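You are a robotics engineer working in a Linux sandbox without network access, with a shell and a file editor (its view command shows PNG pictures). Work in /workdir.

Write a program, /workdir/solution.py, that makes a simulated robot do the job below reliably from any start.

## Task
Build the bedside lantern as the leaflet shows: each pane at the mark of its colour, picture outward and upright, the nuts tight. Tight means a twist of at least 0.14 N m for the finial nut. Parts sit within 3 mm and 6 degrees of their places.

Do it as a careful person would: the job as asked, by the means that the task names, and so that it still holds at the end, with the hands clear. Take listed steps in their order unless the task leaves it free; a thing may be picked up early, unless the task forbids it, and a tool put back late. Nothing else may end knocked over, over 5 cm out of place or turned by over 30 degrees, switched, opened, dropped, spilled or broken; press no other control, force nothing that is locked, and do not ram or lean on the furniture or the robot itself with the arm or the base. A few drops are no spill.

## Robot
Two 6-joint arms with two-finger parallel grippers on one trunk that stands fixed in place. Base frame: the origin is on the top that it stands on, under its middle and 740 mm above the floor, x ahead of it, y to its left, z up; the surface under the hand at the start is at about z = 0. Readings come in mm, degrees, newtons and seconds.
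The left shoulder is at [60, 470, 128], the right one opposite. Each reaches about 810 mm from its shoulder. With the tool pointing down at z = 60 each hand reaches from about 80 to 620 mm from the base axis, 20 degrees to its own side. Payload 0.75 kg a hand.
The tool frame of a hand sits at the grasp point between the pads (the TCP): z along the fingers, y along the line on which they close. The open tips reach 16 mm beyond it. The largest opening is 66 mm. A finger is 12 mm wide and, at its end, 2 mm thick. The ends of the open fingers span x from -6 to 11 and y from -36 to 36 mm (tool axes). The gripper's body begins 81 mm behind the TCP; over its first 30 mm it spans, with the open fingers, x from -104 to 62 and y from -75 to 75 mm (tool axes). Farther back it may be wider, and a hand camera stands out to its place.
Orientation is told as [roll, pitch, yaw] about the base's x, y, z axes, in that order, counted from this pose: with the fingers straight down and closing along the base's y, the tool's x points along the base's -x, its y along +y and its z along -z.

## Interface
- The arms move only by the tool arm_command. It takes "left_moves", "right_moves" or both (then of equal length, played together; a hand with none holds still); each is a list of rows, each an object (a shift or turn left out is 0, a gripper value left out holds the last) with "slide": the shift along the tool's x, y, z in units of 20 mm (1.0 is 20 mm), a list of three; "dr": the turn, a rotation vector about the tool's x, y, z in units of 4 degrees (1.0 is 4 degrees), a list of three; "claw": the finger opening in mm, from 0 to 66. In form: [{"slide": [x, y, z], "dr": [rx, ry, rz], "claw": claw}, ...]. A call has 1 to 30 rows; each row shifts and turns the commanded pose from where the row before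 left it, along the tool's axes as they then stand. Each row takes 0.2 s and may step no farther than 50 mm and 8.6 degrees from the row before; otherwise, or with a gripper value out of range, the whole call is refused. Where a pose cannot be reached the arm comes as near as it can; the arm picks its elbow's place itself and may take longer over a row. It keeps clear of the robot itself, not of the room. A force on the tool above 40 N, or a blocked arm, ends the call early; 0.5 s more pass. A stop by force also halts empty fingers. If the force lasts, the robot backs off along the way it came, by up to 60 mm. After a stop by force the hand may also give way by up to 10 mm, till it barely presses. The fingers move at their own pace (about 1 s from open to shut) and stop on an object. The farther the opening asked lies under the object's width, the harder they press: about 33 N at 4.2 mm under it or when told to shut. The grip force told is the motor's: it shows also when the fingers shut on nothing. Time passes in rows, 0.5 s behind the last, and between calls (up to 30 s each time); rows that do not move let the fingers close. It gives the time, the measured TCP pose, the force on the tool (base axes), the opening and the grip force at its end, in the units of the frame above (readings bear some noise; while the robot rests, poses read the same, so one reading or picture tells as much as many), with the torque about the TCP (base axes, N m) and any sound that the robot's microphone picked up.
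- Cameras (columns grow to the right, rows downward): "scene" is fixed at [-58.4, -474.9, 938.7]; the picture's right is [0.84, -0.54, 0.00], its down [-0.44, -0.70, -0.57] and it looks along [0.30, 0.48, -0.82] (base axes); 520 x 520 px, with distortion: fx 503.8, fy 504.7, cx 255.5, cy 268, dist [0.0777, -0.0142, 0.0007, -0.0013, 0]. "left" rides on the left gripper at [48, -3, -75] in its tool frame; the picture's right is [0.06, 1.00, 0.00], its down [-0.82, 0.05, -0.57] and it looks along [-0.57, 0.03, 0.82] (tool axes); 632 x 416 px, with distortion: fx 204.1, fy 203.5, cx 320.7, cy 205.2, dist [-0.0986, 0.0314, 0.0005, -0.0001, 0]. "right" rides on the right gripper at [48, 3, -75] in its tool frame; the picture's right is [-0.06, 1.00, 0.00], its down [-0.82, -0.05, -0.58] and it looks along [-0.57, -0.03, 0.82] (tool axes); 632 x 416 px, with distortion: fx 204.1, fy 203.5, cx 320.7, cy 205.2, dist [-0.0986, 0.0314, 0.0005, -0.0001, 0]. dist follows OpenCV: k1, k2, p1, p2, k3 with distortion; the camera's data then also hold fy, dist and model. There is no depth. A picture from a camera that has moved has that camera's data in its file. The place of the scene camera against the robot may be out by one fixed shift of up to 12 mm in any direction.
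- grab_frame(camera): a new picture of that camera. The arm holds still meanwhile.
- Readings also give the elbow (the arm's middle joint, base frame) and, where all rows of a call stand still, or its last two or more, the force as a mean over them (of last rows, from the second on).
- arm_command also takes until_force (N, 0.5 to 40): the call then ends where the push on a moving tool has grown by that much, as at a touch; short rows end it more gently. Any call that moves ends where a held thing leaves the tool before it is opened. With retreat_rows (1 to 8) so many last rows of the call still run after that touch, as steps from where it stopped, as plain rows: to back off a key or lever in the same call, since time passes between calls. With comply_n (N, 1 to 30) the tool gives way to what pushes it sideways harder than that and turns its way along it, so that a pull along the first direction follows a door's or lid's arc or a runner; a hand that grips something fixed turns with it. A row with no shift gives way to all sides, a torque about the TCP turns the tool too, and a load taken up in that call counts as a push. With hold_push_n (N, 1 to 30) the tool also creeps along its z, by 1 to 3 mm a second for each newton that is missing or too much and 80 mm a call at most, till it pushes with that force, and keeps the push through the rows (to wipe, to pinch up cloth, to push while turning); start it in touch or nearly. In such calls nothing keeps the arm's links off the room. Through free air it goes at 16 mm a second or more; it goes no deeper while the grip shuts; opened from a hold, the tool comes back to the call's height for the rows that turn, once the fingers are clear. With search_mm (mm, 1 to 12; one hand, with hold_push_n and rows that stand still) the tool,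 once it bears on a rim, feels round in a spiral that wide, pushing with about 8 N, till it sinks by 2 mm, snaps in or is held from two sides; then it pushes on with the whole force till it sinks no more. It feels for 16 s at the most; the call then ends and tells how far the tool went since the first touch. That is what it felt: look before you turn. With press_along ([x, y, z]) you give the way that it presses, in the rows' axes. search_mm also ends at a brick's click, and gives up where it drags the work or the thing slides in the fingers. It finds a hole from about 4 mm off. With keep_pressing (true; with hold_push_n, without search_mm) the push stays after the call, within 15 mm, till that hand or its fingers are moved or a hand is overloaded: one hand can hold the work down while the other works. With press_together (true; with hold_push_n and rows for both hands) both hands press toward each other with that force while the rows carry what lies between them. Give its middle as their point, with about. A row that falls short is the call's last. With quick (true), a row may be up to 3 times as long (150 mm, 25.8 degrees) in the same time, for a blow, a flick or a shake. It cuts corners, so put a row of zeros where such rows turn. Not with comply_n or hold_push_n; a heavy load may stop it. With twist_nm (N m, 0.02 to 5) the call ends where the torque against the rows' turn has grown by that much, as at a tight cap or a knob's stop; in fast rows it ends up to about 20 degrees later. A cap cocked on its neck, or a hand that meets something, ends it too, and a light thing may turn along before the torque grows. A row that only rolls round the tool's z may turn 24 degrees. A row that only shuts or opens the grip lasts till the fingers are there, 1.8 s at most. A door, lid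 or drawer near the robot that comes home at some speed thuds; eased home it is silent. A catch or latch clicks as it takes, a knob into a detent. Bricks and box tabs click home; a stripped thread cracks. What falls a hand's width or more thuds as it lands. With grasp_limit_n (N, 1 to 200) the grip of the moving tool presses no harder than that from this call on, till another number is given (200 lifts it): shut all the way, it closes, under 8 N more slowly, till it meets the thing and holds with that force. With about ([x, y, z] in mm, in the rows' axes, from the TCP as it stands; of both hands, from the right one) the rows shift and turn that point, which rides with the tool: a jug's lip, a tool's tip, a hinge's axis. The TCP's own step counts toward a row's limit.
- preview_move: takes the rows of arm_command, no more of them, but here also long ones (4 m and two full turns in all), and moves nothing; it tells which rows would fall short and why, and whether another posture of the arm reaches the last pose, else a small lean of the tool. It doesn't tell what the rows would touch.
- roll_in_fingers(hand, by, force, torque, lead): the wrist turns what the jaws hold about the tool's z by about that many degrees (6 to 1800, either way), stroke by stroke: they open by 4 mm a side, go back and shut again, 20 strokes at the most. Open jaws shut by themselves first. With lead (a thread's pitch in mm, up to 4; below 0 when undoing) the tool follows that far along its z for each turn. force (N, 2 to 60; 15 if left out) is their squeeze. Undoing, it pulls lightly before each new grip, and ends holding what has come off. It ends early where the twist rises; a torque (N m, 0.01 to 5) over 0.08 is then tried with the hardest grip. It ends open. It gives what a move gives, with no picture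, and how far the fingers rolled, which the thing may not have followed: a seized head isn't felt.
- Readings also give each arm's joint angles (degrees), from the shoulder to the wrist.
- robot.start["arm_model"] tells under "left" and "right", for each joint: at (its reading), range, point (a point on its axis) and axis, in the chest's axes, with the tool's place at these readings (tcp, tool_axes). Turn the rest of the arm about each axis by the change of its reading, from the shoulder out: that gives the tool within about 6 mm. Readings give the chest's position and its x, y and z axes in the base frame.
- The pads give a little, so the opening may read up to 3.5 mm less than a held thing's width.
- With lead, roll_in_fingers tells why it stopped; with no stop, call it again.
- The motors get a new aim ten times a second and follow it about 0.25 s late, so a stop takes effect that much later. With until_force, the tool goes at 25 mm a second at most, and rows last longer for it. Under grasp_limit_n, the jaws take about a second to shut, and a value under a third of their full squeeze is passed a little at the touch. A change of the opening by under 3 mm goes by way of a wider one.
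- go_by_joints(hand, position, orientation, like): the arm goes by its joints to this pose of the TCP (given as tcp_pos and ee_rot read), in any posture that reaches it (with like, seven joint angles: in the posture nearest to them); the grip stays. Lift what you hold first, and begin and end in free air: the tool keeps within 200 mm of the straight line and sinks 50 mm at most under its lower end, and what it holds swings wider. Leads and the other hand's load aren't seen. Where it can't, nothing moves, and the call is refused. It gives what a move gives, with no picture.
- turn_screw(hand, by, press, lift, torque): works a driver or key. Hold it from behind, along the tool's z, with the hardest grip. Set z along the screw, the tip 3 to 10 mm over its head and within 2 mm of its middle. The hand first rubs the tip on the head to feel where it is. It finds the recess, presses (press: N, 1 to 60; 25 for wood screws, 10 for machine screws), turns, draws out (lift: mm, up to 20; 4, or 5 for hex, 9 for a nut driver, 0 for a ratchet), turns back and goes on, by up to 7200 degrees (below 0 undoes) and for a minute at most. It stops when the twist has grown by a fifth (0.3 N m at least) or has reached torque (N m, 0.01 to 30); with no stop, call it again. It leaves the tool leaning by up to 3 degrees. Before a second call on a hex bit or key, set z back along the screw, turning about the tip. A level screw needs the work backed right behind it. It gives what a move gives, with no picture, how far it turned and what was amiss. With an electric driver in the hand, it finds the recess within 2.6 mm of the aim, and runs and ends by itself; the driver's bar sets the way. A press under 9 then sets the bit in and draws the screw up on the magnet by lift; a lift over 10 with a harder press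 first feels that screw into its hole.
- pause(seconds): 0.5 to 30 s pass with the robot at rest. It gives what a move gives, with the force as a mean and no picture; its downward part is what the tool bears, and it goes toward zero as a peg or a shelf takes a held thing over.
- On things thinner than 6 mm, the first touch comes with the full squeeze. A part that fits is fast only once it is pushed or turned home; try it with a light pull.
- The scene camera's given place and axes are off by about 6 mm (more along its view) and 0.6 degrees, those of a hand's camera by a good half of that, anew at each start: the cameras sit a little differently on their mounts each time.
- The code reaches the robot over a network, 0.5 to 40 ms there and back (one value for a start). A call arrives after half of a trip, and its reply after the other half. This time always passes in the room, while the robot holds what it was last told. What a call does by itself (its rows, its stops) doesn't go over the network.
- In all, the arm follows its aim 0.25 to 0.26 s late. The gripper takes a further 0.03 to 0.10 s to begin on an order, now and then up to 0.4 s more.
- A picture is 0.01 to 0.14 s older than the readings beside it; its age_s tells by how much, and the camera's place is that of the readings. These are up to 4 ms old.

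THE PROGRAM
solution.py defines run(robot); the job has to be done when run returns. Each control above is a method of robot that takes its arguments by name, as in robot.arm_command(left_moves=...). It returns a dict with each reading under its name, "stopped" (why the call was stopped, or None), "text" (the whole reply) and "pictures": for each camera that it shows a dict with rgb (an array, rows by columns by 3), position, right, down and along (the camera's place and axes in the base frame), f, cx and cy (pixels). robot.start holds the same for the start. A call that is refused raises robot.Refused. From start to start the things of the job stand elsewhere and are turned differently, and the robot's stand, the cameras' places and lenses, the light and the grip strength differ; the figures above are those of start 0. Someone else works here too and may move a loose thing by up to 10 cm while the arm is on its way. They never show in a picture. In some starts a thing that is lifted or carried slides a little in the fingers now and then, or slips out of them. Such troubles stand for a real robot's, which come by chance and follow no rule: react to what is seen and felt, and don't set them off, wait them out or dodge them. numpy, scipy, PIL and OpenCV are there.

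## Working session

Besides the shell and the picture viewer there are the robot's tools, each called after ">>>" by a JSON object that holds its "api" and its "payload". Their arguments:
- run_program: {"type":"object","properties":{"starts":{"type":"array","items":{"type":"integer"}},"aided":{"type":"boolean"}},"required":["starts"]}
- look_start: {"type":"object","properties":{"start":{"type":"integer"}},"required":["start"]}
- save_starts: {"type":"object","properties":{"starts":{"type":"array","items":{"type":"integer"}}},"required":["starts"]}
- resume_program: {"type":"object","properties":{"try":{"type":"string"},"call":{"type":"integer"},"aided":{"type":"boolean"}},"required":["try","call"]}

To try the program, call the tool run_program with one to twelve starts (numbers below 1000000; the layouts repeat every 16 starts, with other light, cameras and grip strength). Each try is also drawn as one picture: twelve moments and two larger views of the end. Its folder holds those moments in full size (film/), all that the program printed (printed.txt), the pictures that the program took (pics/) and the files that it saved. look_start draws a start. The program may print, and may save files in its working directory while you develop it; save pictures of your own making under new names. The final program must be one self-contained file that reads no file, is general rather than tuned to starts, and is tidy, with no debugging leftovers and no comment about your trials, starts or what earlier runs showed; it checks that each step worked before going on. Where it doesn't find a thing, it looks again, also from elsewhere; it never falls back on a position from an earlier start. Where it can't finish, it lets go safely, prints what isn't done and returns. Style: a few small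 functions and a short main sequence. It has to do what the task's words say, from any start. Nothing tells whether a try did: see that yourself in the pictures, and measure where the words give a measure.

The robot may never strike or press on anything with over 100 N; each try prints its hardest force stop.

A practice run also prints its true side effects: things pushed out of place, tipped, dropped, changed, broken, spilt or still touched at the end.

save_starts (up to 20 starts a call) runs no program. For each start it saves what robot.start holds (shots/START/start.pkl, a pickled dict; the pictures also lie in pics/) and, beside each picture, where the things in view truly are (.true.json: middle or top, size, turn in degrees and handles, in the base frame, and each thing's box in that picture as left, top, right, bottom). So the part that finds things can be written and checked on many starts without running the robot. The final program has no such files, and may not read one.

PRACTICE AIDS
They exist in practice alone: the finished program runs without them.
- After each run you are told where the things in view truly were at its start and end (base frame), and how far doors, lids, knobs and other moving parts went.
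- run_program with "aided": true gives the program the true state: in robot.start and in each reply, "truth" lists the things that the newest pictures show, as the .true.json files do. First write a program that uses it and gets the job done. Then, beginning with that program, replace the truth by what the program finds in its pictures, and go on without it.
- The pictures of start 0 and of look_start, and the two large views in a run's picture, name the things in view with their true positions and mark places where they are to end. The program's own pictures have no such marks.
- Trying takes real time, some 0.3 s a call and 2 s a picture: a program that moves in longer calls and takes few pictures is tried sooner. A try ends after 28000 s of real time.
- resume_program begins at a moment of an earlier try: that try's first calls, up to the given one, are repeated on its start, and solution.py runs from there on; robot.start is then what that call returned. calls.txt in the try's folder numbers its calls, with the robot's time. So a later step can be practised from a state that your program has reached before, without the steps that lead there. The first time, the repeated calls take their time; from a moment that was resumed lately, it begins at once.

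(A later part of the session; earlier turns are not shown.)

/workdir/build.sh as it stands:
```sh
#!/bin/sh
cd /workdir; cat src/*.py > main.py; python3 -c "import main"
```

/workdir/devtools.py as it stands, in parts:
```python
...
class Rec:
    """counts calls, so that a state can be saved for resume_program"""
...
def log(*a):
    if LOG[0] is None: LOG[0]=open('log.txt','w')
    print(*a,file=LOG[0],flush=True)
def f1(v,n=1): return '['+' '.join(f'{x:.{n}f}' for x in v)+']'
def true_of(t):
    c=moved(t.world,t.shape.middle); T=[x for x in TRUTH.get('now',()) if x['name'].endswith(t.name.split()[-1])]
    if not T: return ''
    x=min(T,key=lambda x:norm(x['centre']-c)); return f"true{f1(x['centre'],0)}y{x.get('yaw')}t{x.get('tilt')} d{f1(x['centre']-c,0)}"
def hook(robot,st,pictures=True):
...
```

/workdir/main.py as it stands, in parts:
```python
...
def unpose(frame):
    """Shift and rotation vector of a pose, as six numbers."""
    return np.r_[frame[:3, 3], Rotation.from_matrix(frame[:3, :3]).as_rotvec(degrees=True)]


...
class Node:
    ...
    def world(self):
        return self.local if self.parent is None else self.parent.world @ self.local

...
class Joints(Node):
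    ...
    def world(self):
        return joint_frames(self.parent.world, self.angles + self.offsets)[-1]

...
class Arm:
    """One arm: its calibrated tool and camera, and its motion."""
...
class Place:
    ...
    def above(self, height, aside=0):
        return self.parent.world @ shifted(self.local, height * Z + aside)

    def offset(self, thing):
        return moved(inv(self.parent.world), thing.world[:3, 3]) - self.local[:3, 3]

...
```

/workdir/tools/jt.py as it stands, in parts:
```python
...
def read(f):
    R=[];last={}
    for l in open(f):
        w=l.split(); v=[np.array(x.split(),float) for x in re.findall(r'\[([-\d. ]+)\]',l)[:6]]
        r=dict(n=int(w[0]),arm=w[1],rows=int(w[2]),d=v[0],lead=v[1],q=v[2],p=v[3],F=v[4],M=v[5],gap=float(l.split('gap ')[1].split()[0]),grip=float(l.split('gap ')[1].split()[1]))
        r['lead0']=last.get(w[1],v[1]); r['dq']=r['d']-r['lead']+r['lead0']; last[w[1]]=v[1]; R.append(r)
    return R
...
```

```bash
cd /workdir; cat src/f_plan.py src/g_handle.py
```

```text
# ---------------------------------------------------------------- planning how to carry a part

PAD, HOVER, REGRIP = np.array([3, 0, 11]), 35, 90


class Grasp:
    """A way to hold a part: the tool's pose in the part's frame, and the width between the fingers."""

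    def __init__(self, point, yaw, lean, width, cost=0, pad=PAD):
        self.tool = pointing(point, yaw, lean) @ pose(-pad)
        self.width, self.opening, self.cost = width, width + 16, abs(lean) + cost


def leans(*angles):
    return [sign * angle for angle in angles for sign in (1, -1)]


GRASPS = {
    POST: [Grasp((0, 0, 85), 0, lean, 22) for lean in (0, *leans(10, 20, 30, 40), 50)],
    PANE: [Grasp((0, aside, 85), yaw, lean, 3, abs(aside))
           for yaw in (90, 270) for lean in (0, *leans(10, 20, 30, 40)) for aside in (0, 15, -15)],
    FRAME: [Grasp((54.5, 0, 3), yaw, lean, 41) for yaw in (90, 270) for lean in (0, *leans(10, 20, 30))],
    NUT: [Grasp((0, 0, 9), 0, 0, 19.5, pad=9.5 * Z),
          *(Grasp((0, 0, 8.5), 0, lean, 19.5, pad=PAD + 2 * Z) for lean in leans(20, 40, 70, 90, 116, 140))],
    CANDLE: [Grasp((0, 0, 18), 0, 0, 38), *(Grasp((0, 0, 21), 0, lean, 38) for lean in leans(20, 40, 50, 70, 115)),
             *(Grasp((0, 0, 14), 0, lean, 38) for lean in leans(80, 90))],
    ROOF: [Grasp((0, 0, 35), yaw, lean, 12) for yaw in range(0, 90, 15) for lean in (0, *leans(15, 30))],
}
SYMMETRY = {POST: 4, PANE: 1, FRAME: 4, NUT: 24, CANDLE: 24, ROOF: 4}


class Place:
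    """A pose on a parent where a part can rest. For `depth` above it the part is guided."""

    def __init__(self, parent, local, depth=0, plumb=False):
        self.parent, self.local, self.depth, self.plumb = parent, local, depth, plumb

    def above(self, height, aside=0):
        return self.parent.world @ shifted(self.local, height * Z + aside)

    def offset(self, thing):
        return moved(inv(self.parent.world), thing.world[:3, 3]) - self.local[:3, 3]

    def has(self, thing):
        return np.all(abs(self.offset(thing) + 2 * Z) < (3, 3, 4.5)) and tilt(inv(self.above(0)) @ thing.world) < 6

    def turned(self, angle):
        return Place(self.parent, self.local @ pose(turn=angle * Z), self.depth, self.plumb)


def strain(arm, tool):
    """How awkward a pose is for the arm; infinite if it is out of reach."""
    angles = arm.solve(tool)
    room = np.minimum(angles - LOWEST, HIGHEST - angles)
    return np.inf if room.min() < 0 else np.clip((20, 20, 30, 100, 15, 80) - room, 0, None) @ (1, 1, 1.2, 0.3, 1, 0.2)


def height_over_pads(shape, place, tool):
    return moved(place, shape.points)[:, 2].max() - moved(tool, PAD)[2]


def easiest_hold(thing, arm, grasp, place):
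    """The least effort of holding the thing at a place, and the place turned as the part's symmetry allows for that."""
    options, best = [], (np.inf, place)
    for angle in range(0, 360, 360 // SYMMETRY[thing.shape]) if not (place.plumb and grasp.cost) else ():
        turned = place.turned(angle)
        low = turned.above(0) @ grasp.tool
        effort = strain(arm, low)
        if effort < np.inf:
            top = shifted(low, (max(place.depth, height_over_pads(thing.shape, turned.above(0), low)) + HOVER) * Z)
            unwound = 0.6 * (arm.solve(top)[5] - LOWEST[5]) if place.plumb and thing.shape is NUT else 0
            options.append((effort + strain(arm, top) + unwound, turned, low, top))
    for effort, turned, low, top in sorted(options, key=first):
        if effort >= best[0]:
            break
        tips, *body = arm.body(arm.solve(low), grasp.opening)
        body += arm.body(arm.solve(top), grasp.opening) + arm.body(arm.solve(between(low, top, 0.5)), grasp.opening)[1:]
        if ((leeway := thing.scene.clearance([tips], [thing])) > -3 and (room := thing.scene.clearance(body, [thing])) > 5
                and gap_among(body, arm.other.body(arm.other.solve(arm.other.home), 66)) > 48):
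            best = min(best, (effort + 40 * max(1 - leeway, 0) + 6 * max(18 - room, 0), turned), key=first)
    return best


def plan(arms, thing, seats, stops, failed):
    """Arm, grasp, start and end of the first leg of the easiest way to a seat, by way of two stops at most."""
    hold = functools.lru_cache(None)(functools.partial(easiest_hold, thing))
    start, ends = Place(thing.parent, thing.local, thing.depth), [(0, seat) for seat in seats]
    ways = list(itertools.product(arms, GRASPS[thing.shape]))

    def onward(way):
        best = (np.inf, None)
        for rest, end in ends:
            if rest < best[0]:
                best = min(best, (rest + hold(*way, end)[0], end), key=first)
        return best[0] + way[1].cost + 30 * failed.count(way), best[1]

    legs = [(np.inf,)]
    for stage in range(3):
        for way in ways:
            if hold(*way, start)[0] < np.inf:
                effort, end = onward(way)
                legs.append((effort + hold(*way, start)[0] + REGRIP * stage, way, end))
        if stage == 2 or min(legs, key=first)[0] < REGRIP * (stage + 1.3):
            break
        rests = [(rest, way) for way in ways if (rest := onward(way)[0]) < np.inf]
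        ends = sorted(((min(rest + hold(*way, stop)[0] for rest, way in rests), stop) for stop in stops if rests), key=first)
    if min(legs, key=first)[0] == np.inf:
        raise Failure(f"no arm can bring the {thing.name} to its place")
    _, way, end = min(legs, key=first)
    return (*way, hold(*way, start)[1], hold(*way, end)[1], end in seats)


def free_spots(thing):
    """Places on the board and the table where the thing can be set down for a new grip."""
    scene, room, spots = thing.scene, thing.shape.radius + 12, []
    others = [(other.shape, inv(other.world)) for other in scene.things if other is not thing]
    others += [(shape, inv(place)) for shape, place in scene.fixtures if shape not in (TABLE, BOARD)]
    for column, row in itertools.product(range(3, 12), range(-9, 10)) if thing.shape is not PANE else ():
        point = np.array([40 * column, 40 * row, 25])
        if (scene.floor(point, room) == scene.floor(point, -room)
                and all(shape.distances(moved(frame, point)) > room for shape, frame in others)):
            ground = pose((*point[:2], scene.floor(point) + 1))
            fallen = FALLEN.get(thing.shape, [])[::3] if tilt(thing.world) > 60 and column % 2 and row % 2 else []
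            spots += [Place(scene.table, ground @ attitude) for attitude in (pose(), *fallen)]
    return spots


# ---------------------------------------------------------------- picking and placing

def holds(arm, thing):
    return abs(arm.gap + 1.2 - thing.grasp.width) < min(thing.grasp.width / 2, 4)


def check_hold(arm, thing, guided=False):
    """Measures from both hands how the thing sits in the fingers, where it may have slid or, unless guided, swung."""
    if not holds(arm, thing):
        raise Mishap(f"the {thing.name} is not between the fingers")
    photos, pad = [arm.photo(), arm.other.photo()], arm.tool.world @ pose(PAD)
    down, swing = unit(-pad[2, :3] * (1, 0, 1)), 6 * (thing.shape.radius > 40 and not guided)
    freedom = adjoint(inv(thing.world) @ pad) @ np.transpose([[*4 * down, 0, 0, 0], [0, 0, 0, *swing * Y]])

    def fit(slide, angle, cov):
        shares, frame = joint_fit(photos, thing, pad @ pose(slide * down, angle * Y) @ inv(pad) @ thing.world, cov)
        return sum(share - 0.35 for share in shares) - 0.002 * (slide + abs(angle)), frame

    found, frame = max((fit(slide, angle, spread(SNUG) + freedom @ freedom.T)
                        for slide in (0, 12, 24) if slide < thing.shape.radius / 2 for angle in {0, *leans(2.5 * swing)}), key=first)
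    if found > fit(0, 0, spread(SNUG))[0] + 0.15:
        thing.put(arm.tool, inv(arm.tool.world) @ frame, SNUG)
    thing.loosen(np.divide(SNUG, 2))
    look(photos[0], [thing])
    if thing.shape is PANE:  # its own hand sees it only edge on
        thing.loosen((0, swing / 6, 1, swing / 6, 0, 0))
    look(photos[1], [thing])


def take_hold(arm, thing, grasp, place):
    """Closes the fingers on the thing where it rests."""
    def hand(height):
        return shifted(thing.world @ grasp.tool, height * Z)

    thing.grasp = grasp
    thing.put(place.parent, place.local, (1, 1, 1, 0.7, 0.7, 1), place.depth)
    top = height_over_pads(thing.shape, thing.world, hand(0))
    arm.travel(hand(top + HOVER), grasp.opening)
    for height in (top + 20, top + 10, 8):
        if height != top + 10:
            photo = arm.photo()
            look(photo)
            if look(photo, [thing]).get(thing, 1) < 0.3:
                raise Mishap(f"the {thing.name} is not where it was")
        arm.slide(hand(height))
    for _ in range(4):
        arm.steer(pose(PAD), hand(0) @ pose(PAD), 1)
        if (height := arm.tool.world[2, 3] - hand(0)[2, 3]) < 1.2:
            break
        arm.shift(-height * Z)
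    arm.grip(0)
    place.local = thing.local
    centred = unpose(inv(arm.tool.world) @ hand(0)) * (1, 0, 1, 0, 1, 0)
    thing.put(arm.tool, nudged(np.eye(4), centred) @ inv(grasp.tool), (0.8, 0.8, 0.8, 1, 1, 1))


def move_along(arm, thing, place, height):
    """Moves the held thing along its guides to a height over its place. Gives how far over that it stays."""
    arm.shift((height - place.offset(thing)[2]) * place.parent.world[:3, 2])
    return place.offset(thing)[2] - height


def draw_out(arm, thing, place, height=HOVER):
    """Lifts the held thing straight out of its guides."""
    arm.relax()
    while (rest := place.depth + height - place.offset(thing)[2]) > 6:
        if move_along(arm, thing, place, place.offset(thing)[2] + min(rest, 30)) < -22 or arm.reply["stopped"]:
            raise Mishap(f"the {thing.name} does not come free")


def watch(arm, thing, target, poses):
    """Brings the idle arm's camera to where it sees the held thing from the side, clear of the other arm's poses."""
    busy = [part for tool in poses for part in arm.other.body(arm.other.solve(tool), 66)]
    across, best = heading(poses[0][:3, 1]), 30 if thing.shape is PANE else 70
    azimuths = (-45, -60, -30, -90, -120) if arm.side > 0 else (135, 120, 45, 60, 30, 90)
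    azimuths = sorted(azimuths, key=lambda azimuth: abs(abs((azimuth - across + 90) % 180 - 90) - best) + 4 * azimuths.index(azimuth))
    for azimuth, distance, dip in itertools.product(azimuths, (220, 280, 340), (20, 35)):
        view = gaze(arm, target, azimuth, dip, distance)
        if (arm.reaches(view) and gap_among(arm.body(arm.solve(view), 66), busy) > 45
                and arm.clearance(arm.solve(view), 66) > 20 and arm.route(view, 66)):
            return arm.travel(view, 66)


def observe(arm, thing, place):
    """Looks from both hands at what stands around the thing's place."""
    parent = place.parent
    around = [part for part in arm.scene.things if part.parent is parent and norm(part.local[:2, 3] - place.local[:2, 3]) < 140]
    if parent.shape is BASE:
        parent.loosen((1, 1, 0.1, 0.1, 0.1, 0.5))
        around.append(parent)
    found = [look(arm.photo(), around), look(arm.other.photo(), [*around, thing])]
    if parent.shape is BASE and max(shares.get(parent, 0) for shares in found) < 0.3:
        raise Mishap("the base is not where it was")


def lower(arm, thing, place, goal, free_force):
    """Lowers the held thing step by step to a height over its place. Tells if it got there without resistance."""
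    lag, wiggled = 0, False
    while (height := place.offset(thing)[2]) > goal + 1:
        lag += move_along(arm, thing, place, max(goal - 1, height - np.clip(height / 2, 3, 22)))
        if lag > 16 or (lag > 3 and arm.force[2] > free_force + 5) or arm.reply["stopped"]:
            if wiggled or height < 2.5 or not place.depth:
                return False
            arm.wiggle()
            lag, wiggled = lag - height + place.offset(thing)[2], True
    return True


def insert(arm, thing, place, aside):
    """One try to lower the held thing into its guides, aiming a little aside. Tells if it is home."""
    depth, free_force = place.depth, 5
    observe(arm, thing, place)
    check_hold(arm, thing)
    for height in (22, 14, 8):
        if place.offset(thing)[2] > depth + height:
            arm.slide(place.above(depth + height) @ inv(thing.local))
            free_force = max(free_force, arm.force[2])
    observe(arm, thing, place)
    for height in (3, -1.5):
        arm.steer(thing.local, place.above(depth, aside))
        move_along(arm, thing, place, depth + height)
    for goal in [depth - step for step in (5, 16) if depth - step > 8] + [-10]:
        free = lower(arm, thing, place, goal, free_force)
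        observe(arm, thing, place)
        check_hold(arm, thing, guided=place.offset(thing)[2] < depth / 2)
        if not free or tilt(inv(place.above(0)) @ thing.world) > 3:
            break
    offset = abs(place.offset(thing))
    return offset[2] < 2.8 and norm(offset[:2]) < 4 if depth else offset[2] < 8


def set_down(arm, thing, place):
    """Brings the held thing to rest at a place, and sees that it is home."""
    def hand(height):
        return place.above(height) @ inv(thing.local)

    depth, aside = place.depth, np.zeros(3)
    if place.parent.shape is BASE and place.local[2, 3] + depth + HOVER < ROD_TOP:
        arm.travel(arm.raised(hand(depth + HOVER), 110))
        observe(arm, thing, place)
    arm.travel(hand(depth + HOVER))
    if depth:
        poses = [hand(height) @ pose(turn=roll * Z) for height in (0, depth / 2, depth + HOVER)
                 for roll in range(0, 360, 45 if thing.shape is NUT else 360)]
        watch(arm.other, thing, place.above(depth + 15)[:3, 3], poses)
    for attempt in range(6):
        if attempt:
            aside = aside / 2 - place.offset(thing).clip(-0.6, 0.6) * (1, 1, 0)
            draw_out(arm, thing, place, 28)
        if insert(arm, thing, place, aside):
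            return
    raise Mishap(f"the {thing.name} does not go in")


def release(arm, thing, place):
    """Lets go and draws the hand away."""
    arm.relax()
    arm.grip(thing.grasp.opening)
    if thing.parent is arm.tool:
        thing.put(place.parent, place.local, (0.5, 0.5, 1, 0.4, 0.4, 1.5), place.depth)
    start = arm.tool.world
    for height in (10, max(height_over_pads(thing.shape, thing.world, start), 0) + 30):
        arm.slide(shifted(start, height * Z))


def back_off(arm, thing, start, end):
    """After a mishap: puts the thing back, or else on a free spot, if it is still held, and frees the hand."""
    if thing.parent is arm.tool and holds(arm, thing):
        spots = sorted((easiest_hold(thing, arm, thing.grasp, spot) for spot in free_spots(thing)), key=first)
        for place in [start] + [spot for effort, spot in spots[:3] if effort < np.inf]:
            with contextlib.suppress(Mishap):
                draw_out(arm, thing, end if norm(end.offset(thing)[:2]) < 30 else start)
                start = place
                set_down(arm, thing, place)
                break
    release(arm, thing, start)


def bring(arms, base, thing, seats, stops=(), finish=None):
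    """Mounts the thing on one of the seats, with new grips at stops as needed, and tries again after a mishap."""
    failed = []
    for _ in range(8):
        loose = thing.parent is thing.scene.table
        if loose:
            locate(arms, thing)
        reached = [seat for seat in seats if seat.has(thing)]
        arm, grasp, start, end, last = plan(arms, thing, reached or seats, [*stops, *(free_spots(thing) if loose else ())], failed)
        try:
            arm.other.park()
            take_hold(arm, thing, grasp, start)
            if not reached:
                draw_out(arm, thing, start)
                check_hold(arm, thing)
                set_down(arm, thing, end)
            if last and finish:
                finish(arm, thing, end)
            release(arm, thing, end)
            if last:
                return end
        except Mishap as mishap:
            print(f"Trying again: {mishap}.")
            failed.append((arm, grasp))
            back_off(arm, thing, start, end)
            locate(arms, base)
            if thing.parent is not thing.scene.table:
                locate(arms, thing)
    raise Failure(f"the {thing.name} could not be mounted")
```

```bash
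cd /workdir; cat src/h_steps.py; cat devtools.py; cat tools/dry.py
```

```text
# ---------------------------------------------------------------- the steps of the leaflet

SIDES = [pose(turn=90 * k * Z) for k in range(4)]
FRAME_SEAT, NUT_SINK, THREAD, TIGHT = SOCKET + POST_HEIGHT, 3.5, 0.87, 0.185
FRAME_TOP = FRAME_SEAT + FRAME_HEIGHT
SLAB = Shape([box((-80, -80, 5), (80, 80, BASE_TOP))], spacing=10)


def work_site(arms, base):
    """The nearest place to which the base can slide so that it stands firm and an arm can turn each nut."""
    scene = base.scene

    def drawback(shift):
        rods = moved(shifted(base.world, shift), np.vstack(fourfold([(PITCH, PITCH, 0)])))
        reach = max(min(norm((rod - arm.root[:3, 3])[:2]) for arm in arms) for rod in rods)
        overhang = (abs(moved(inv(scene.board), rods)[:, :2]) - BOARD_SIZE / 2).max()
        aside = norm(rods.mean(0)[:2] - (225, 8))
        return 2 * max(reach - 512, 0) + 3 * max(overhang + 6, 0) + 0.4 * aside + 0.05 * norm(shift) + 8 * shift.any()

    def room(shift):
        others = [thing for thing in scene.things if base not in (thing, thing.parent) and thing.parent is not arms[0].tool
                  and thing.parent is not arms[1].tool]
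        return min(gap_between(SLAB, shifted(base.world, shift), thing.shape, thing.world) for thing in others)

    shifts = [np.array([x, y, 0]) for x in range(-160, 161, 8) for y in range(-96, 97, 8)]
    return next(base.world[:3, 3] + shift for shift in sorted(shifts, key=drawback) if not shift.any()
                or all(room(share * shift) > min(18, room(0 * shift) - 1 + 15 * share) for share in np.linspace(1, 0.1, 7)))


def slide_base(arm, candle, seat):
    """Slides the base toward the work site by the seated candle, as far as it goes easily."""
    base, ways = seat.parent, []
    site = work_site((arm, arm.other), base)
    while (way := (site - base.world[:3, 3]) * (1, 1, 0)) @ way > 6 ** 2 and norm(seat.offset(candle)[:2]) < 4:
        ways.append(norm(way))
        if len(ways) > 4 and ways[-5] - ways[-1] < 8:
            break
        arm.other.park()
        before, height = candle.world[:3, 3], seat.offset(candle)[2]
        level = height + (-1 if height > 1.5 else np.clip((arm.force[2] - 4) / 4, 0, 2))
        arm.slide(shifted(seat.above(0), unit(way) * min(norm(way), 12) + level * Z) @ inv(candle.local))
        base.local = shifted(base.local, (candle.world[:3, 3] - before) * (1, 1, 0))
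        base.loosen((3, 3, 1, 1, 1, 2))
        look(arm.photo(), [base, candle])
    if ways and norm(seat.offset(candle)) > 2.5:
        draw_out(arm, candle, seat)
        set_down(arm, candle, seat)


def hover_over(arm, seat):
    """Keeps the hand plumb over a nut, with the fingertips a little clear of the frame."""
    base = seat.parent
    for _ in range(5):
        tool = inv(base.world) @ arm.tool.world
        error, lean = FRAME_TOP + 21.5 - tool[2, 3], np.cross(tool[:3, 2], -Z) / RAD
        if abs(error) < 2.3 and norm(lean) < 2:
            return
        arm.slide(base.world @ pose(tool[:3, 3] + 0.7 * error * Z, lean) @ pose(-tool[:3, 3]) @ tool)


def new_stroke(arm, nut, seat, thread):
    """Lets go of a nut that has this much thread left, winds the wrist back and takes the nut again."""
    base = seat.parent
    arm.grip(36)
    nut.put(base, shifted(seat.local, (FRAME_TOP + max(thread, 0) - seat.local[2, 3]) * Z), SNUG)
    hover_over(arm, seat)
    arm.roll(-160)
    base.loosen((1.5, 1.5, 0.1, 0.05, 0.05, 1))
    look(arm.photo(), [base, nut])
    hover_over(arm, seat)
    grip = arm.tool.world @ pose((1.5, 0, 10))
    arm.steer(pose((1.5, 0, 10)), shifted(grip, nut.world[:3, 3] - grip[:3, 3]), 0.8)
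    arm.grip(0)
    if not holds(arm, nut):
        raise Mishap("the nut is not between the fingers")


def tighten(arm, nut, seat):
    """Turns the nut down in strokes of the last joint, quickly at first, then feeling for its resistance."""
    thread, twists = min(seat.offset(nut)[2] + seat.local[2, 3] - FRAME_TOP, 5.2), [0, 0, 0]
    arm.relax()
    for _ in range(12):
        extra = np.zeros(4)
        while arm.aim[5] < 159 and extra[-4:].mean() < TIGHT and sum(extra[-10:] > 0.12) < 8:
            step = min(320 if thread > 2.2 else 5 if extra[-3:].max() > 0.08 else 15, 160 - arm.aim[5])
            if not arm.roll(arm.aim[5] + step) or not holds(arm, nut):
                break
            thread -= step / 360 * THREAD
            twists.append(arm.twist)
            extra = np.r_[extra, arm.twist - np.percentile(twists, 30)]
        else:
            if arm.aim[5] < 159 and thread < 1.5:
                nut.put(seat.parent, shifted(seat.local, (FRAME_TOP - seat.local[2, 3]) * Z), SNUG)
                return
        new_stroke(arm, nut, seat, thread)
    raise Mishap("a nut turns without getting tight")


def farthest_first(arm, seats):
    return sorted(seats, key=lambda seat: -norm(seat.above(0)[:3, 3] - arm.root[:3, 3]))


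def mount_candle(arms, base, candle):
    bring(arms, base, candle, [Place(base, pose(SOCKET * Z), BASE_TOP - SOCKET, plumb=True)], finish=slide_base)


def mount_posts(arms, base, posts):
    rods = farthest_first(arms[0], [Place(base, side @ pose((PITCH, PITCH, SOCKET)), ROD_TOP - SOCKET) for side in SIDES])
    for index, post in enumerate(posts):
        bring(arms, base, post, [rods[index]], rods[index + 1:])


def mount_panes(arms, base, panes):
    panes = {Place(base, side @ pose((PITCH, 0, BASE_TOP)), FRAME_SEAT - BASE_TOP): pane for side, pane in zip(SIDES, panes)}
    slots = farthest_first(arms[0], panes)
    for index, slot in enumerate(slots):
        bring(arms, base, panes[slot], [slot], [stop.turned(angle) for stop in slots[index + 1:] for angle in (0, 180)])


def mount_frame(arms, base, frame):
    bring(arms, base, frame, [Place(base, pose(FRAME_SEAT * Z), ROD_TOP - FRAME_SEAT)])


def mount_nuts(arms, base, nuts):
    rods = [Place(base, side @ pose((PITCH, PITCH, ROD_TOP - NUT_SINK)), NUT_SINK, plumb=True) for side in SIDES]
    ledges = [Place(base, side @ pose((PITCH + 3, 0, FRAME_TOP + 1))) for side in SIDES]
    for nut in nuts:
        done = bring(arms, base, nut, rods, ledges, tighten)
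        rods = [rod for rod in rods if norm(rod.local[:3, 3] - done.local[:3, 3]) > 1]


def mount_roof(arms, base, roof):
    bring(arms, base, roof, [Place(base, pose((FRAME_TOP - 6) * Z), 6)])


def take_stock(arms):
    """Finds the base and, in the leaflet's order, the parts for each step."""
    scene = arms[0].scene
    base, photos = Node(scene, scene.table, pose((0, 0, -500)), shape=BASE, name="base"), []
    for _ in range(2):
        photos += survey(arms)
        if find_base(photos, base):
            break
    else:
        raise Failure("the base is not to be found")
    posts, panes, frame = find_jig(photos, scene)
    roof, candle = find_loose(photos, scene, ROOF, "roof"), find_loose(photos, scene, CANDLE, "candle")
    nuts = [find_loose(photos, scene, NUT, "nut") for _ in SIDES]
    return base, (candle, posts, panes, frame, nuts, roof)


STEPS = {"candle": mount_candle, "posts": mount_posts, "panes": mount_panes, "top frame": mount_frame,
         "nuts": mount_nuts, "roof": mount_roof}


def wake(robot):
    """Both arms, raised clear of whatever may stand on the table."""
    scene = Scene()
    arms = [Arm(robot, scene, name) for name in ("left", "right")]
    for arm, other in (arms, arms[::-1]):
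        arm.other = other
        arm.slide(arm.raised(arm.tool.world, max(0, 260 - arm.tool.world[2, 3])))
    return arms


def run(robot):
    arms, to_do = wake(robot), list(STEPS)
    try:
        base, parts = take_stock(arms)
        for (name, step), part in zip(STEPS.items(), parts):
            step(arms, base, part)
            to_do.remove(name)
        print("The lantern is built.")
    except (Failure, robot.Refused) as failure:
        print(f"Stopped: {failure}. Not done: {', '.join(to_do)}.")
    for arm in arms:
        with contextlib.suppress(Mishap, robot.Refused):
            arm.park()
import sys,pickle,json,time,glob,traceback
sys.path[:0]=['/workdir','/workdir/tools']
import main as M
from main import *
np.set_printoptions(suppress=True,linewidth=200,precision=2)
def draw(photo,things,sc=2,flip=True):
    s=photo.arm.scene; im=cv2.resize((255*(photo.rgb/255.)**.7).astype(np.uint8)[...,::-1],None,fx=sc,fy=sc,interpolation=cv2.INTER_CUBIC); eye=photo.eye
    for t in things:
        E=s.visible_edges(photo,t,t.world)
        for u in photo.pixels(moved(inv(eye)@t.world,E[:,0])): cv2.circle(im,tuple(np.int32(((u+.5)*sc-.5)*16)),10,(0,255,0),-1,cv2.LINE_AA,4)
    return im[::-1,::-1].copy() if flip else im
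class Fake:
    def __init__(s,i): s.start=pickle.load(open(f'/workdir/shots/{i}/start.pkl','rb'))
def sd(scene,a,b):
    e=inv(adjoint(a.world))@(a.twists()-b.twists()); return np.sqrt(np.diag(e@scene.cov@e.T))
TRUTH={}
class Rec:
    """counts calls, so that a state can be saved for resume_program"""
    def __init__(s,robot,n=0): s.__dict__['r']=robot; s.__dict__['n']=[n]
    def __getattr__(s,k):
        if k in('start','Refused'): return getattr(s.r,k)
        def call(**kw):
            s.n[0]+=1; r=getattr(s.r,k)(**kw)
            if k=='grab_frame' and r.get('truth'): TRUTH['now']=r['truth']
            if k=='go_by_joints': log(s.n[0],'  go_by_joints',kw['hand'],r['stopped'],'clock',r['clock'])
            return r
        return call
SHAPES={v:k for k,v in vars(M).items() if isinstance(v,Shape)}
def shape_named(n): return getattr(M,n) if isinstance(n,str) else jaws(n)
def save(name,robot,state):
    import copyreg
    copyreg.pickle(Rec,lambda o:(int,()))
    copyreg.pickle(Shape,lambda o:(shape_named,(SHAPES.get(o,66),)))
    for a in state['arms']: a.reply={k:v for k,v in a.reply.items() if k!='pictures'}
    pickle.dump(dict(state,n=robot.n[0]),open(name+'.pkl','wb')); log('saved',name,'at call',robot.n[0])
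def load(path,robot=None):
    st=pickle.load(open(path,'rb'))
    for a in st['arms']: a.robot=robot
    if robot: robot.n[0]=st['n']
    return st
LOG=[None]
def log(*a):
    if LOG[0] is None: LOG[0]=open('log.txt','w')
    print(*a,file=LOG[0],flush=True)
def f1(v,n=1): return '['+' '.join(f'{x:.{n}f}' for x in v)+']'
def true_of(t):
    c=moved(t.world,t.shape.middle); T=[x for x in TRUTH.get('now',()) if x['name'].endswith(t.name.split()[-1])]
    if not T: return ''
    x=min(T,key=lambda x:norm(x['centre']-c)); return f"true{f1(x['centre'],0)}y{x.get('yaw')}t{x.get('tilt')} d{f1(x['centre']-c,0)}"
def hook(robot,st,pictures=True):
    look0,carry0,plan0,play0,inspect0,site0,bring0=M.look,M.carry,M.plan,M.Arm.play,M.inspect,M.work_site,M.bring
    def look(photo,things=None):
        sc=photo.arm.scene; before={t:inv(photo.eye)@t.world for t in sc.things}; r=look0(photo,things)
        log(robot.n[0],' look',photo.arm.name[0],*[f"{t.name.replace(' pane','')}:{v:.2f}/{norm(unpose(inv(before[t])@inv(photo.eye)@t.world)[:3]):.1f}" for t,v in r.items()])
        if pictures and 'parts' in st: cv2.imwrite(f'o{robot.n[0]:04d}{photo.arm.name[0]}.jpg',draw(photo,list(r)),[cv2.IMWRITE_JPEG_QUALITY,80])
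        return r
    def carry(arm,thing,place,h):
        r=carry0(arm,thing,place,h); log(robot.n[0],'  carry',round(h,1),'->',round(r,1),f1(unpose(inv(place.above(h))@thing.world)),'F',f1(arm.force,0),'gap',arm.gap,arm.reply['stopped'] or ''); return r
    def plan(arms,t,*a,**k):
        t0=time.process_time(); r=plan0(arms,t,*a,**k); lean=round(tilt(r[1].tool@pose(turn=180*Y)))*np.sign(r[1].tool[2,0])
        log(robot.n[0],'PLAN',t.name,f1(t.world[:3,3],0),r[0].name,'lean',lean,'effort',[round(easiest_hold(t,r[0],r[1],p)[0]) for p in r[2:4]],'to',f1(r[3].above(0)[:3,3],0),'last' if r[4] else 'STOP',round(time.process_time()-t0,1),'s'); return r
    def inspect(arms,t):
        r=inspect0(arms,t); log(robot.n[0],'INSPECT',t.name,r,f1(t.world[:3,3]),'tilt',round(tilt(t.world)),true_of(t)); return r
    def site(arms,b):
        r=site0(arms,b); log('SITE',f1(r),'from',f1(unpose(b.world))); return r
    def bring(arms,base,t,*a,**k):
        r=bring0(arms,base,t,*a,**k); st['done']=st.get('done',0)+1; log(robot.n[0],'DONE',t.name,'t',arms[0].reply['clock'],'cpu',round(time.process_time()),'base',f1(unpose(base.world))); save('s%02d'%st['done'],robot,st); return r
    J=open('joints.txt','w')
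    def play(arm,path,*a,**k):
        a0,q0=arm.aim,arm.joints.angles; r=play0(arm,path,*a,**k)
        print(robot.n[0],arm.name[0],len(path),f"{arm.reply['clock']:.1f}",'d',f1(arm.aim-a0,2),'lead',f1(arm.aim-arm.joints.angles,2),'q',f1(arm.joints.angles,0),'p',f1(arm.tool.world[:3,3]),'F',f1(arm.force,0),'M',f1(arm.reply[arm.name+'_moment'],2),'gap',arm.gap,arm.reply[arm.name+'_grip_force'],*[l for l in arm.reply['text'].split('\n') if not l.startswith(('left_','right_','clock','chest','left joints','right joints','stops so far'))],file=J,flush=True)
        if not r: log(robot.n[0],'STOPPED',arm.name,arm.reply['stopped'])
        return r
    M.look,M.carry,M.plan,M.Arm.play,M.inspect,M.work_site,M.bring=look,carry,plan,play,inspect,site,bring
    for n in ('take_hold','set_down','release','watch','check_hold','tighten','slide_base','back_off'):
        def wrap(f,n=n):
            def g(arm,*a,**k):
                try: r=f(arm,*a,**k)
                except Failure as e: log(robot.n[0],'MISHAP in',n,e); raise
                t=a[0]; log(robot.n[0],n.upper(),arm.name[0],'t',arm.reply['clock'],'gap',arm.gap,f1(arm.tool.world[:3,3]),*((f1(unpose(t.local@t.grasp.tool if t.parent is arm.tool else t.local)),true_of(t)) if isinstance(t,Node) else ())); return r
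            return g
        setattr(M,n,wrap(getattr(M,n)))
    stock0=M.take_stock
    def take_stock(arms):
        st['arms']=arms; r=stock0(arms); st['base'],st['parts']=r; log(robot.n[0],'STOCK',*[t.name+f1(t.world[:3,3],0) for t in arms[0].scene.things]); save('s00',robot,st); return r
    M.take_stock=take_stock
@contextlib.contextmanager
def guard(robot,st):
    try: yield
    except Exception as e:
        tb=e.__traceback__; loc={}
        while tb:
            loc.update({k:v for k,v in tb.tb_frame.f_locals.items() if isinstance(v,(np.ndarray,Node,Arm,Grasp,Place,float))}); tb=tb.tb_next
        log(traceback.format_exc()); print('CRASH',repr(e)); save('crash',robot,dict(st,loc=loc))
def explain(a,way,claw=66):
    sc=a.scene; held=a.held
    for p,q_ in zip(way,way[1:]):
      for q in np.linspace(p,q_,6):
        body=a.body(q,claw); body+=[(t.shape,body[0][1]@t.local) for t in held]
        obs=[(t.shape,t.world,t.name) for t in sc.things if t not in held]+[(*f,SHAPES[f[0]]) for i,f in enumerate(sc.fixtures)]+[(*b,'other') for b in a.other.body(a.other.joints.angles,a.other.gap)]
        g=sorted((round(gap_between(*b,*o[:2])),i,o[2]) for o in obs for i,b in enumerate(body))
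        print(f1(body[0][1][:3,3],0),f1(q,0),g[:3])
def full(robot):
    robot=Rec(robot); st={}; hook(robot,st)
    with guard(robot,st): M.run(robot)
    log('END',robot.n[0],'cpu',round(time.process_time()))
import sys; sys.path[:0]=['/workdir','/workdir/tools']
from devtools import *
import io
with contextlib.redirect_stdout(io.StringIO()): from layouts import things
LIE={(1,'nut'):(116,-27),(4,'nut'):(116,-92),(13,'nut'):(116,13),(2,'candle'):(90,-178),(4,'candle'):(90,175),(12,'candle'):(90,-175),(10,'candle'):(17,177),(2,'roof'):(11,-90),(4,'roof'):(9,-175),(13,'roof'):(8,-87),(15,'roof'):(7,-88)}
class Bot:
    class Refused(Exception): pass
    def __init__(s,i):
        s.start=Fake(i).start; s.r={k:v for k,v in s.start.items() if k!='pictures'}; s.r['stopped']=None; s.width=0; s.n=0; s.t=0; s.turn=0
        s.T={h:pose(s.r[h+'_tcp_pos'],Rotation.from_euler('xyz',s.r[h+'_ee_rot'],degrees=True).as_rotvec(degrees=True))@pose(turn=180*Y) for h in('left','right')}
    def arm_command(s,**k):
        (n,rows),=k.items(); h=n[:-6]; s.n+=1; s.t+=.5+.2*len(rows)
        for r in rows:
            assert norm(r['slide'])*20<50 and (norm(r['dr'])*4<8.6 or (norm(r['dr'][:2])<1e-4 and abs(r['dr'][2])*4<24)),r
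            s.T[h]=s.T[h]@pose(np.array(r['slide'])*20,np.array(r['dr'])*4)
        s.r[h+'_tcp_pos']=s.T[h][:3,3]; s.r[h+'_ee_rot']=Rotation.from_matrix((s.T[h]@pose(turn=180*Y))[:3,:3]).as_euler('xyz',degrees=True)
        s.r[h+'_finger_gap']=r['claw'] or s.width-1.2
        if len(rows)==1 and r['claw']==0 and abs(r['dr'][2])>1: s.turn+=r['dr'][2]*4
        s.r[h+'_moment']=[0,0,max(0,s.turn-2150)*.008]
        return dict(s.r)
    def go_by_joints(s,**k): return dict(s.r)
def stock(i):
    def take_stock(arms):
        sc=arms[0].scene; M.survey(arms); T=things(i)
        if i==12: T.append(dict(name='battery candle',centre=[28,65,19],tilt=90,yaw=92,foot_top_z=[0,38]))
        g=lambda n:[t for t in T if t['name'].endswith(n)]
        c=g('frame')[0]['centre']; jig=Node(sc,sc.table,pose((c[0]-65,c[1]+205,0))); sc.board=jig.world; sc.fixtures+=[(x,jig.world) for x in(BOARD,RACKS,LEAFLET)]
        b=g('base')[0]; base=Node(sc,sc.table,pose((*b['centre'][:2],9),(b['yaw']+90)*Z),shape=BASE,name='base')
        posts=[Node(sc,jig,p,shape=POST,name='post') for p in POSTS_IN_JIG]; panes=[Node(sc,jig,PANES_IN_JIG[k],shape=PANE,name=n+' pane') for k,n in zip((1,2,3,0),MARKS)]
        frame=Node(sc,jig,FRAME_IN_JIG,shape=FRAME,name='frame')
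        def loose(n,sh,mid):
            o=[]
            for t in g(n):
                P=pose(turn=t['yaw']*Z)
                if t['tilt']>5: a,h=LIE[i,n]; P=pose(turn=a*np.cross(Z,pose(turn=h*Z)[:3,0]))@P
                o.append(Node(sc,sc.table,pose(t['centre'])@P@pose(-mid*Z),shape=sh,name=n))
            return o
        return base,(loose('candle',CANDLE,29)[0],posts,panes,frame,loose('nut',NUT,12),loose('roof',ROOF,22)[0])
    return take_stock
M.Arm.allowance=lambda a,q:np.zeros(6); M.Arm.photo=lambda a:a; M.measure_mount=lambda p:0
M.look=lambda p,things=None:{t:1 for t in things or ()}
M.best_fit=lambda p,t,g,s:(1,t.world)
def inspect_(arms,t):
    m=moved(t.world,t.shape.middle); a=min(arms,key=lambda a:norm(m-a.root[:3,3])); n=len(M.photos_of(a,m,150+t.shape.radius))
    if n<3: OUT.append(f'(views {n})')
    return True
M.inspect=inspect_
plan0,watch0,site0,slide0=M.plan,M.watch,M.work_site,M.Arm.slide
def plan_(arms,t,*a):
    t0=time.process_time(); r=plan0(arms,t,*a); arms[0].robot.width=r[1].width; arms[0].robot.turn=0
    e=sum(easiest_hold(t,r[0],r[1],p)[0] for p in r[2:4]); lean=round(tilt(r[1].tool@pose(turn=180*Y)))*np.sign(r[1].tool[2,0])
    OUT.append(f"{t.name.split()[0][:4]}:{r[0].name[0]}{lean:+.0f}/{e:.0f}"+('' if r[4] else '>'+f1(r[3].above(0)[:3,3],0)+('lie' if tilt(r[3].local)>9 else ''))+(f'({time.process_time()-t0:.0f}s)' if time.process_time()-t0>3 else '')); return r
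def watch_(a,*k):
    n=a.robot.n; watch0(a,*k)
    if a.robot.n==n: OUT.append('(NOWATCH)')
def site_(arms,b):
    r=site0(arms,b); OUT.append('site'+f1(r[:2],0)+f1((r-b.world[:3,3])[:2],0)); return r
def slide_(a,T):
    r=slide0(a,T); q=a.joints.angles; c=a.scene.clearance(a.body(q,66)[1:],a.held); o=min(gap_between(*x,*y) for x in a.body(q,66) for y in a.other.body(a.other.joints.angles,66))
    for bad,n in ((c<4,'CLOSE'),(o<20,'ARMS'),(not a.reaches(T),'REACH')):
        if bad and not OUT[-1:]==[n]: OUT.append(n)
    return r
route0=M.Arm.route
def route_(a,T,claw):
    r=route0(a,T,claw)
    if r is None and 'watch' not in sys._getframe(1).f_code.co_name:
        OUT.append('NOWAY'+a.name[0]+sys._getframe(3).f_code.co_name+f1(a.tool.world[:3,3],0)+f1(T[:3,3],0)+'%.0f/%.0f'%(a.clearance(a.joints.angles,claw),a.clearance(a.solve(T),claw)))
    return r
M.Arm.route=route_
M.plan,M.watch,M.work_site,M.Arm.slide=plan_,watch_,site_,slide_
if __name__=='__main__':
  for i in map(int,sys.argv[1:]):
    OUT=[]; t0=time.process_time(); M.take_stock=stock(i); b=Bot(i); f=io.StringIO()
    with contextlib.redirect_stdout(f): M.run(b)
    print(i,*OUT,'|',f.getvalue().replace('\n',' '),b.n,'calls %.0fs cpu %.0fs'%(b.t,time.process_time()-t0),flush=True)
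```

```bash
cd /workdir; python3 - <<'EOF'
import re
s=open('devtools.py').read()
s=s.replace("look0,carry0,plan0,play0,inspect0,site0,bring0=M.look,M.carry,","look0,carry0,plan0,play0,inspect0,site0,bring0=M.look,M.move_along,")
s=s.replace("log(robot.n[0],'  carry',round(h,1),'->',round(r,1),f1(unpose(inv(place.above(h))@thing.world)),","log(robot.n[0],'  along',round(h,1),'at',f1(place.offset(thing)),f1(unpose(inv(place.above(0))@thing.world)[3:]),")
s=s.replace("M.look,M.carry,M.plan,M.Arm.play,M.inspect,M.work_site,M.bring=look","M.look,M.move_along,M.plan,M.Arm.play,M.inspect,M.work_site,M.bring=look")
s=s.replace("""    stock0=M.take_stock
""","""    insert0,steer0,wiggle0=M.insert,M.Arm.steer,M.Arm.wiggle
    def insert(arm,t,place,aside):
        log(robot.n[0],'INSERT',t.name,arm.name[0],'aside',f1(aside)); r=insert0(arm,t,place,aside)
        log(robot.n[0],'INSERTED' if r else 'NOTIN',t.name,'depth',place.depth,'at',f1(place.offset(t)),f1(unpose(inv(place.above(0))@t.world)[3:]),true_of(t)); return r
    def steer(arm,local,target,*a):
        n=robot.n[0]; steer0(arm,local,target,*a); log(robot.n[0],'  steer',robot.n[0]-n,'moves, left',f1(unpose(inv(target)@arm.tool.world@local)))
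    def wiggle(arm):
        wiggle0(arm); log(robot.n[0],'  WIGGLE F',f1(arm.force,0))
    M.insert,M.Arm.steer,M.Arm.wiggle=insert,steer,wiggle
    stock0=M.take_stock
""")
s=s.replace("'tighten','slide_base','back_off')","'tighten','slide_base','back_off','new_stroke')")
# record replies
s=s.replace("""            if k=='grab_frame' and r.get('truth')""","""            if RECORD[0]: pickle.dump((k,kw,{a:b if a!='pictures' else {c:{e:f for e,f in d.items() if e!='rgb'} for c,d in b.items()} for a,b in r.items() if a not in('truth','text')}),RECORD[0]); RECORD[0].flush()
            if k=='grab_frame' and r.get('truth')""")
s=s.replace("TRUTH={}\n","TRUTH={}; RECORD=[None]\n")
s=s.replace("""    robot=Rec(robot); st={}; hook(robot,st)
""","""    RECORD[0]=open('replies.pkl','wb'); pickle.dump(robot.start,RECORD[0]); open('main_copy.txt','w').write(open('/workdir/main.py').read())
    robot=Rec(robot); st={}; hook(robot,st)
""")
open('devtools.py','w').write(s)
s=open('tools/dry.py').read()
s=s.replace("M.best_fit=lambda p,t,g,s:(1,t.world)\n","""M.best_fit=lambda p,t,g,s:(1,t.world)
M.joint_fit=lambda p,t,f,c:([1,1] if np.allclose(f,t.world) else [0,0],f)
along0=M.move_along
def along_(a,t,p,h):
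    along0(a,t,p,max(h,0 if p.depth else -1)); return p.offset(t)[2]-h
M.move_along=along_
""")
open('tools/dry.py','w').write(s)
EOF
./build.sh; export OMP_NUM_THREADS=1; (python3 tools/dry.py 0 1 2 3 > /tmp/d1.txt 2>&1 &  python3 tools/dry.py 4 12 13 15 > /tmp/d2.txt 2>&1; wait); cat /tmp/d1.txt /tmp/d2.txt; ls runs | tail; ls runs/039_start0 | grep -v '^o' ; ls runs/039_start0/pics | head -8; du -sh runs; df -h . | tail -1
```

```text
0 cand:r-0/13 site[273 27][0 0] post:l-30/105 post:l-20/8 post:l-20/10 post:l-0/3 yell:l-20/158 gree:l+20/70 red:l-10/0 blue:l-0/24 fram:r-0/4 nut:r-0/39 nut:r-0/55 nut:r-20/0>[216 39 156](6s) nut:l-0/34 nut:r-20/0>[216 39 156](6s) nut:l-0/43 roof:r-15/12 | The lantern is built.  1305 calls 1454s cpu 40s
1 cand:r-0/0>[120 -40 1] cand:l-0/0 site[269 176][-56 -24] post:l-10/2 post:l-0/3 post:l-0/5 post:l-0/3 yell:l-0/0 gree:l-0/0 red:l-0/3 blue:l-0/7 fram:l-0/8 NOWAYlphotos_of[324 173 196][296 11 110]24/3 nut:l+20/2>[328 176 156](6s) nut:l-0/33 nut:r-0/0>[120 -40 1](5s) nut:l-0/33 nut:r-0/0>[120 -40 1](5s) nut:l-0/34 nut:r-116/39>[284 -127 24]lie(67s) nut:l+70/15>[212 176 156](68s) nut:l-0/34 roof:l-0/0 | The lantern is built.  1419 calls 1606s cpu 182s
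2 cand:r+40/14>[120 -200 1](17s) cand:r-0/5 site[261 15][0 0] post:l-30/94 post:l-20/18 post:l-10/12 post:l-0/7 gree:l-10/18>[206 15 31] gree:r-10/34 blue:l-10/43 yell:l-10/4 red:l-0/16 fram:r-0/0 nut:r-0/35 nut:r-0/51 nut:r-20/0>[203 15 156](4s) nut:l-0/36 nut:r-20/0>[203 15 156](4s) nut:l-0/39 roof:r-15/3 | The lantern is built.  1371 calls 1539s cpu 54s
3 cand:l-20/0>[120 -120 1](4s) NOWAYrphotos_of[135 -345 280][87 -143 131]34/-51 cand:r-0/13 site[237 8][-88 8] post:l-0/5>[186 63 27] post:r-20/31 post:l-20/19 post:l-10/9 post:l-0/5 yell:l-10/27>[186 8 31] yell:r-10/18 gree:l+10/55 red:l-10/5 blue:l-0/16 fram:r-0/0 nut:r-0/32 nut:r-0/41 nut:r-0/12>[183 8 156](6s) nut:l-0/37 nut:r-0/12>[183 8 156](6s) nut:l-0/37 roof:r-15/0 | The lantern is built.  1427 calls 1607s cpu 45s
4 cand:l-50/73>[240 -160 10](35s) NOWAYrphotos_of[135 -345 280][201 -169 140]26/-55 cand:r-0/13 site[237 8][-88 8] post:l-0/5>[186 63 27] post:r-20/31 post:l-20/19 post:l-10/9 post:l-0/5 yell:l-10/27>[186 8 31] yell:r-10/18 gree:l+10/55 red:l-10/5 blue:l-0/16 fram:r-0/0 nut:r-0/57 nut:r-0/41 nut:r-0/12>[183 8 156](6s) nut:l-0/37 nut:r+70/100>[183 8 156](85s) nut:l-0/37 roof:r-15/1 | The lantern is built.  1427 calls 1618s cpu 159s
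12 cand:l-90/92>[350 57 29]lie(20s) cand:r+40/48>[160 -240 10](6s) cand:r-0/0 site[225 0][0 0] post:l-30/97 post:l-20/25 post:l-10/8 post:l+10/8 yell:l-10/34>[170 0 31] yell:r-10/6 gree:l+10/54 red:l-10/6 blue:l-0/16 fram:r-0/0 nut:r-0/62 nut:r-0/33 nut:r-0/5>[167 0 156](3s) nut:l-0/38 nut:r-0/5>[167 0 156](4s) nut:l-0/38 roof:r-15/0 | The lantern is built.  1405 calls 1592s cpu 64s
13 cand:r-0/12 site[253 1][80 8] post:l-20/19>[182 -31 27] post:r-10/1 post:l-20/15 post:l-20/14 post:l-0/8 blue:l-10/4>[202 21 31] blue:r-10/39 red:l-10/17>[202 21 31] red:r-10/28 gree:l-10/4 yell:l-10/26 fram:r-0/0 nut:r-0/34 nut:r-0/34 nut:r-140/0>[436 -47 24]lie(60s) nut:l+70/53>[199 22 156](65s) nut:l-0/32 nut:r+20/15>[199 22 156](5s) nut:l-0/70 roof:r-15/10 | The lantern is built.  1462 calls 1662s cpu 161s
15 cand:r-0/34 site[258 -16][64 -24] post:r-30/72 post:l-30/92 post:l-10/9 post:l-10/8 yell:l-10/28>[208 -39 31] yell:r-0/50 red:l-10/28 gree:l-10/41 blue:l-0/25 fram:r-0/0 nut:r-0/35 nut:r-0/49 nut:r-0/61 nut:r-20/0>[233 37 156](5s) nut:l-0/34 roof:r-15/0 | The lantern is built.  1328 calls 1477s cpu 34s
037_start0
037_start3
038_start0
038_start3
039_start0
039_start1
039_start10
039_start13
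039_start2
039_start3
calls.txt
film
film.png
joints.txt
log.txt
pics
printed.txt
s00.pkl
s01.pkl
s02.pkl
s03.pkl
s04.pkl
s05.pkl
s06.pkl
s07.pkl
s08.pkl
s09.pkl
s10.pkl
s11.pkl
s12.pkl
s13.pkl
s14.pkl
s15.pkl
solution.py
000_left.json
000_left.png
000_right.json
000_right.png
000_scene.json
000_scene.png
008_left.json
008_left.png
3.3G	runs
/dev/vda        252G  5.2G   76G   7% /
```

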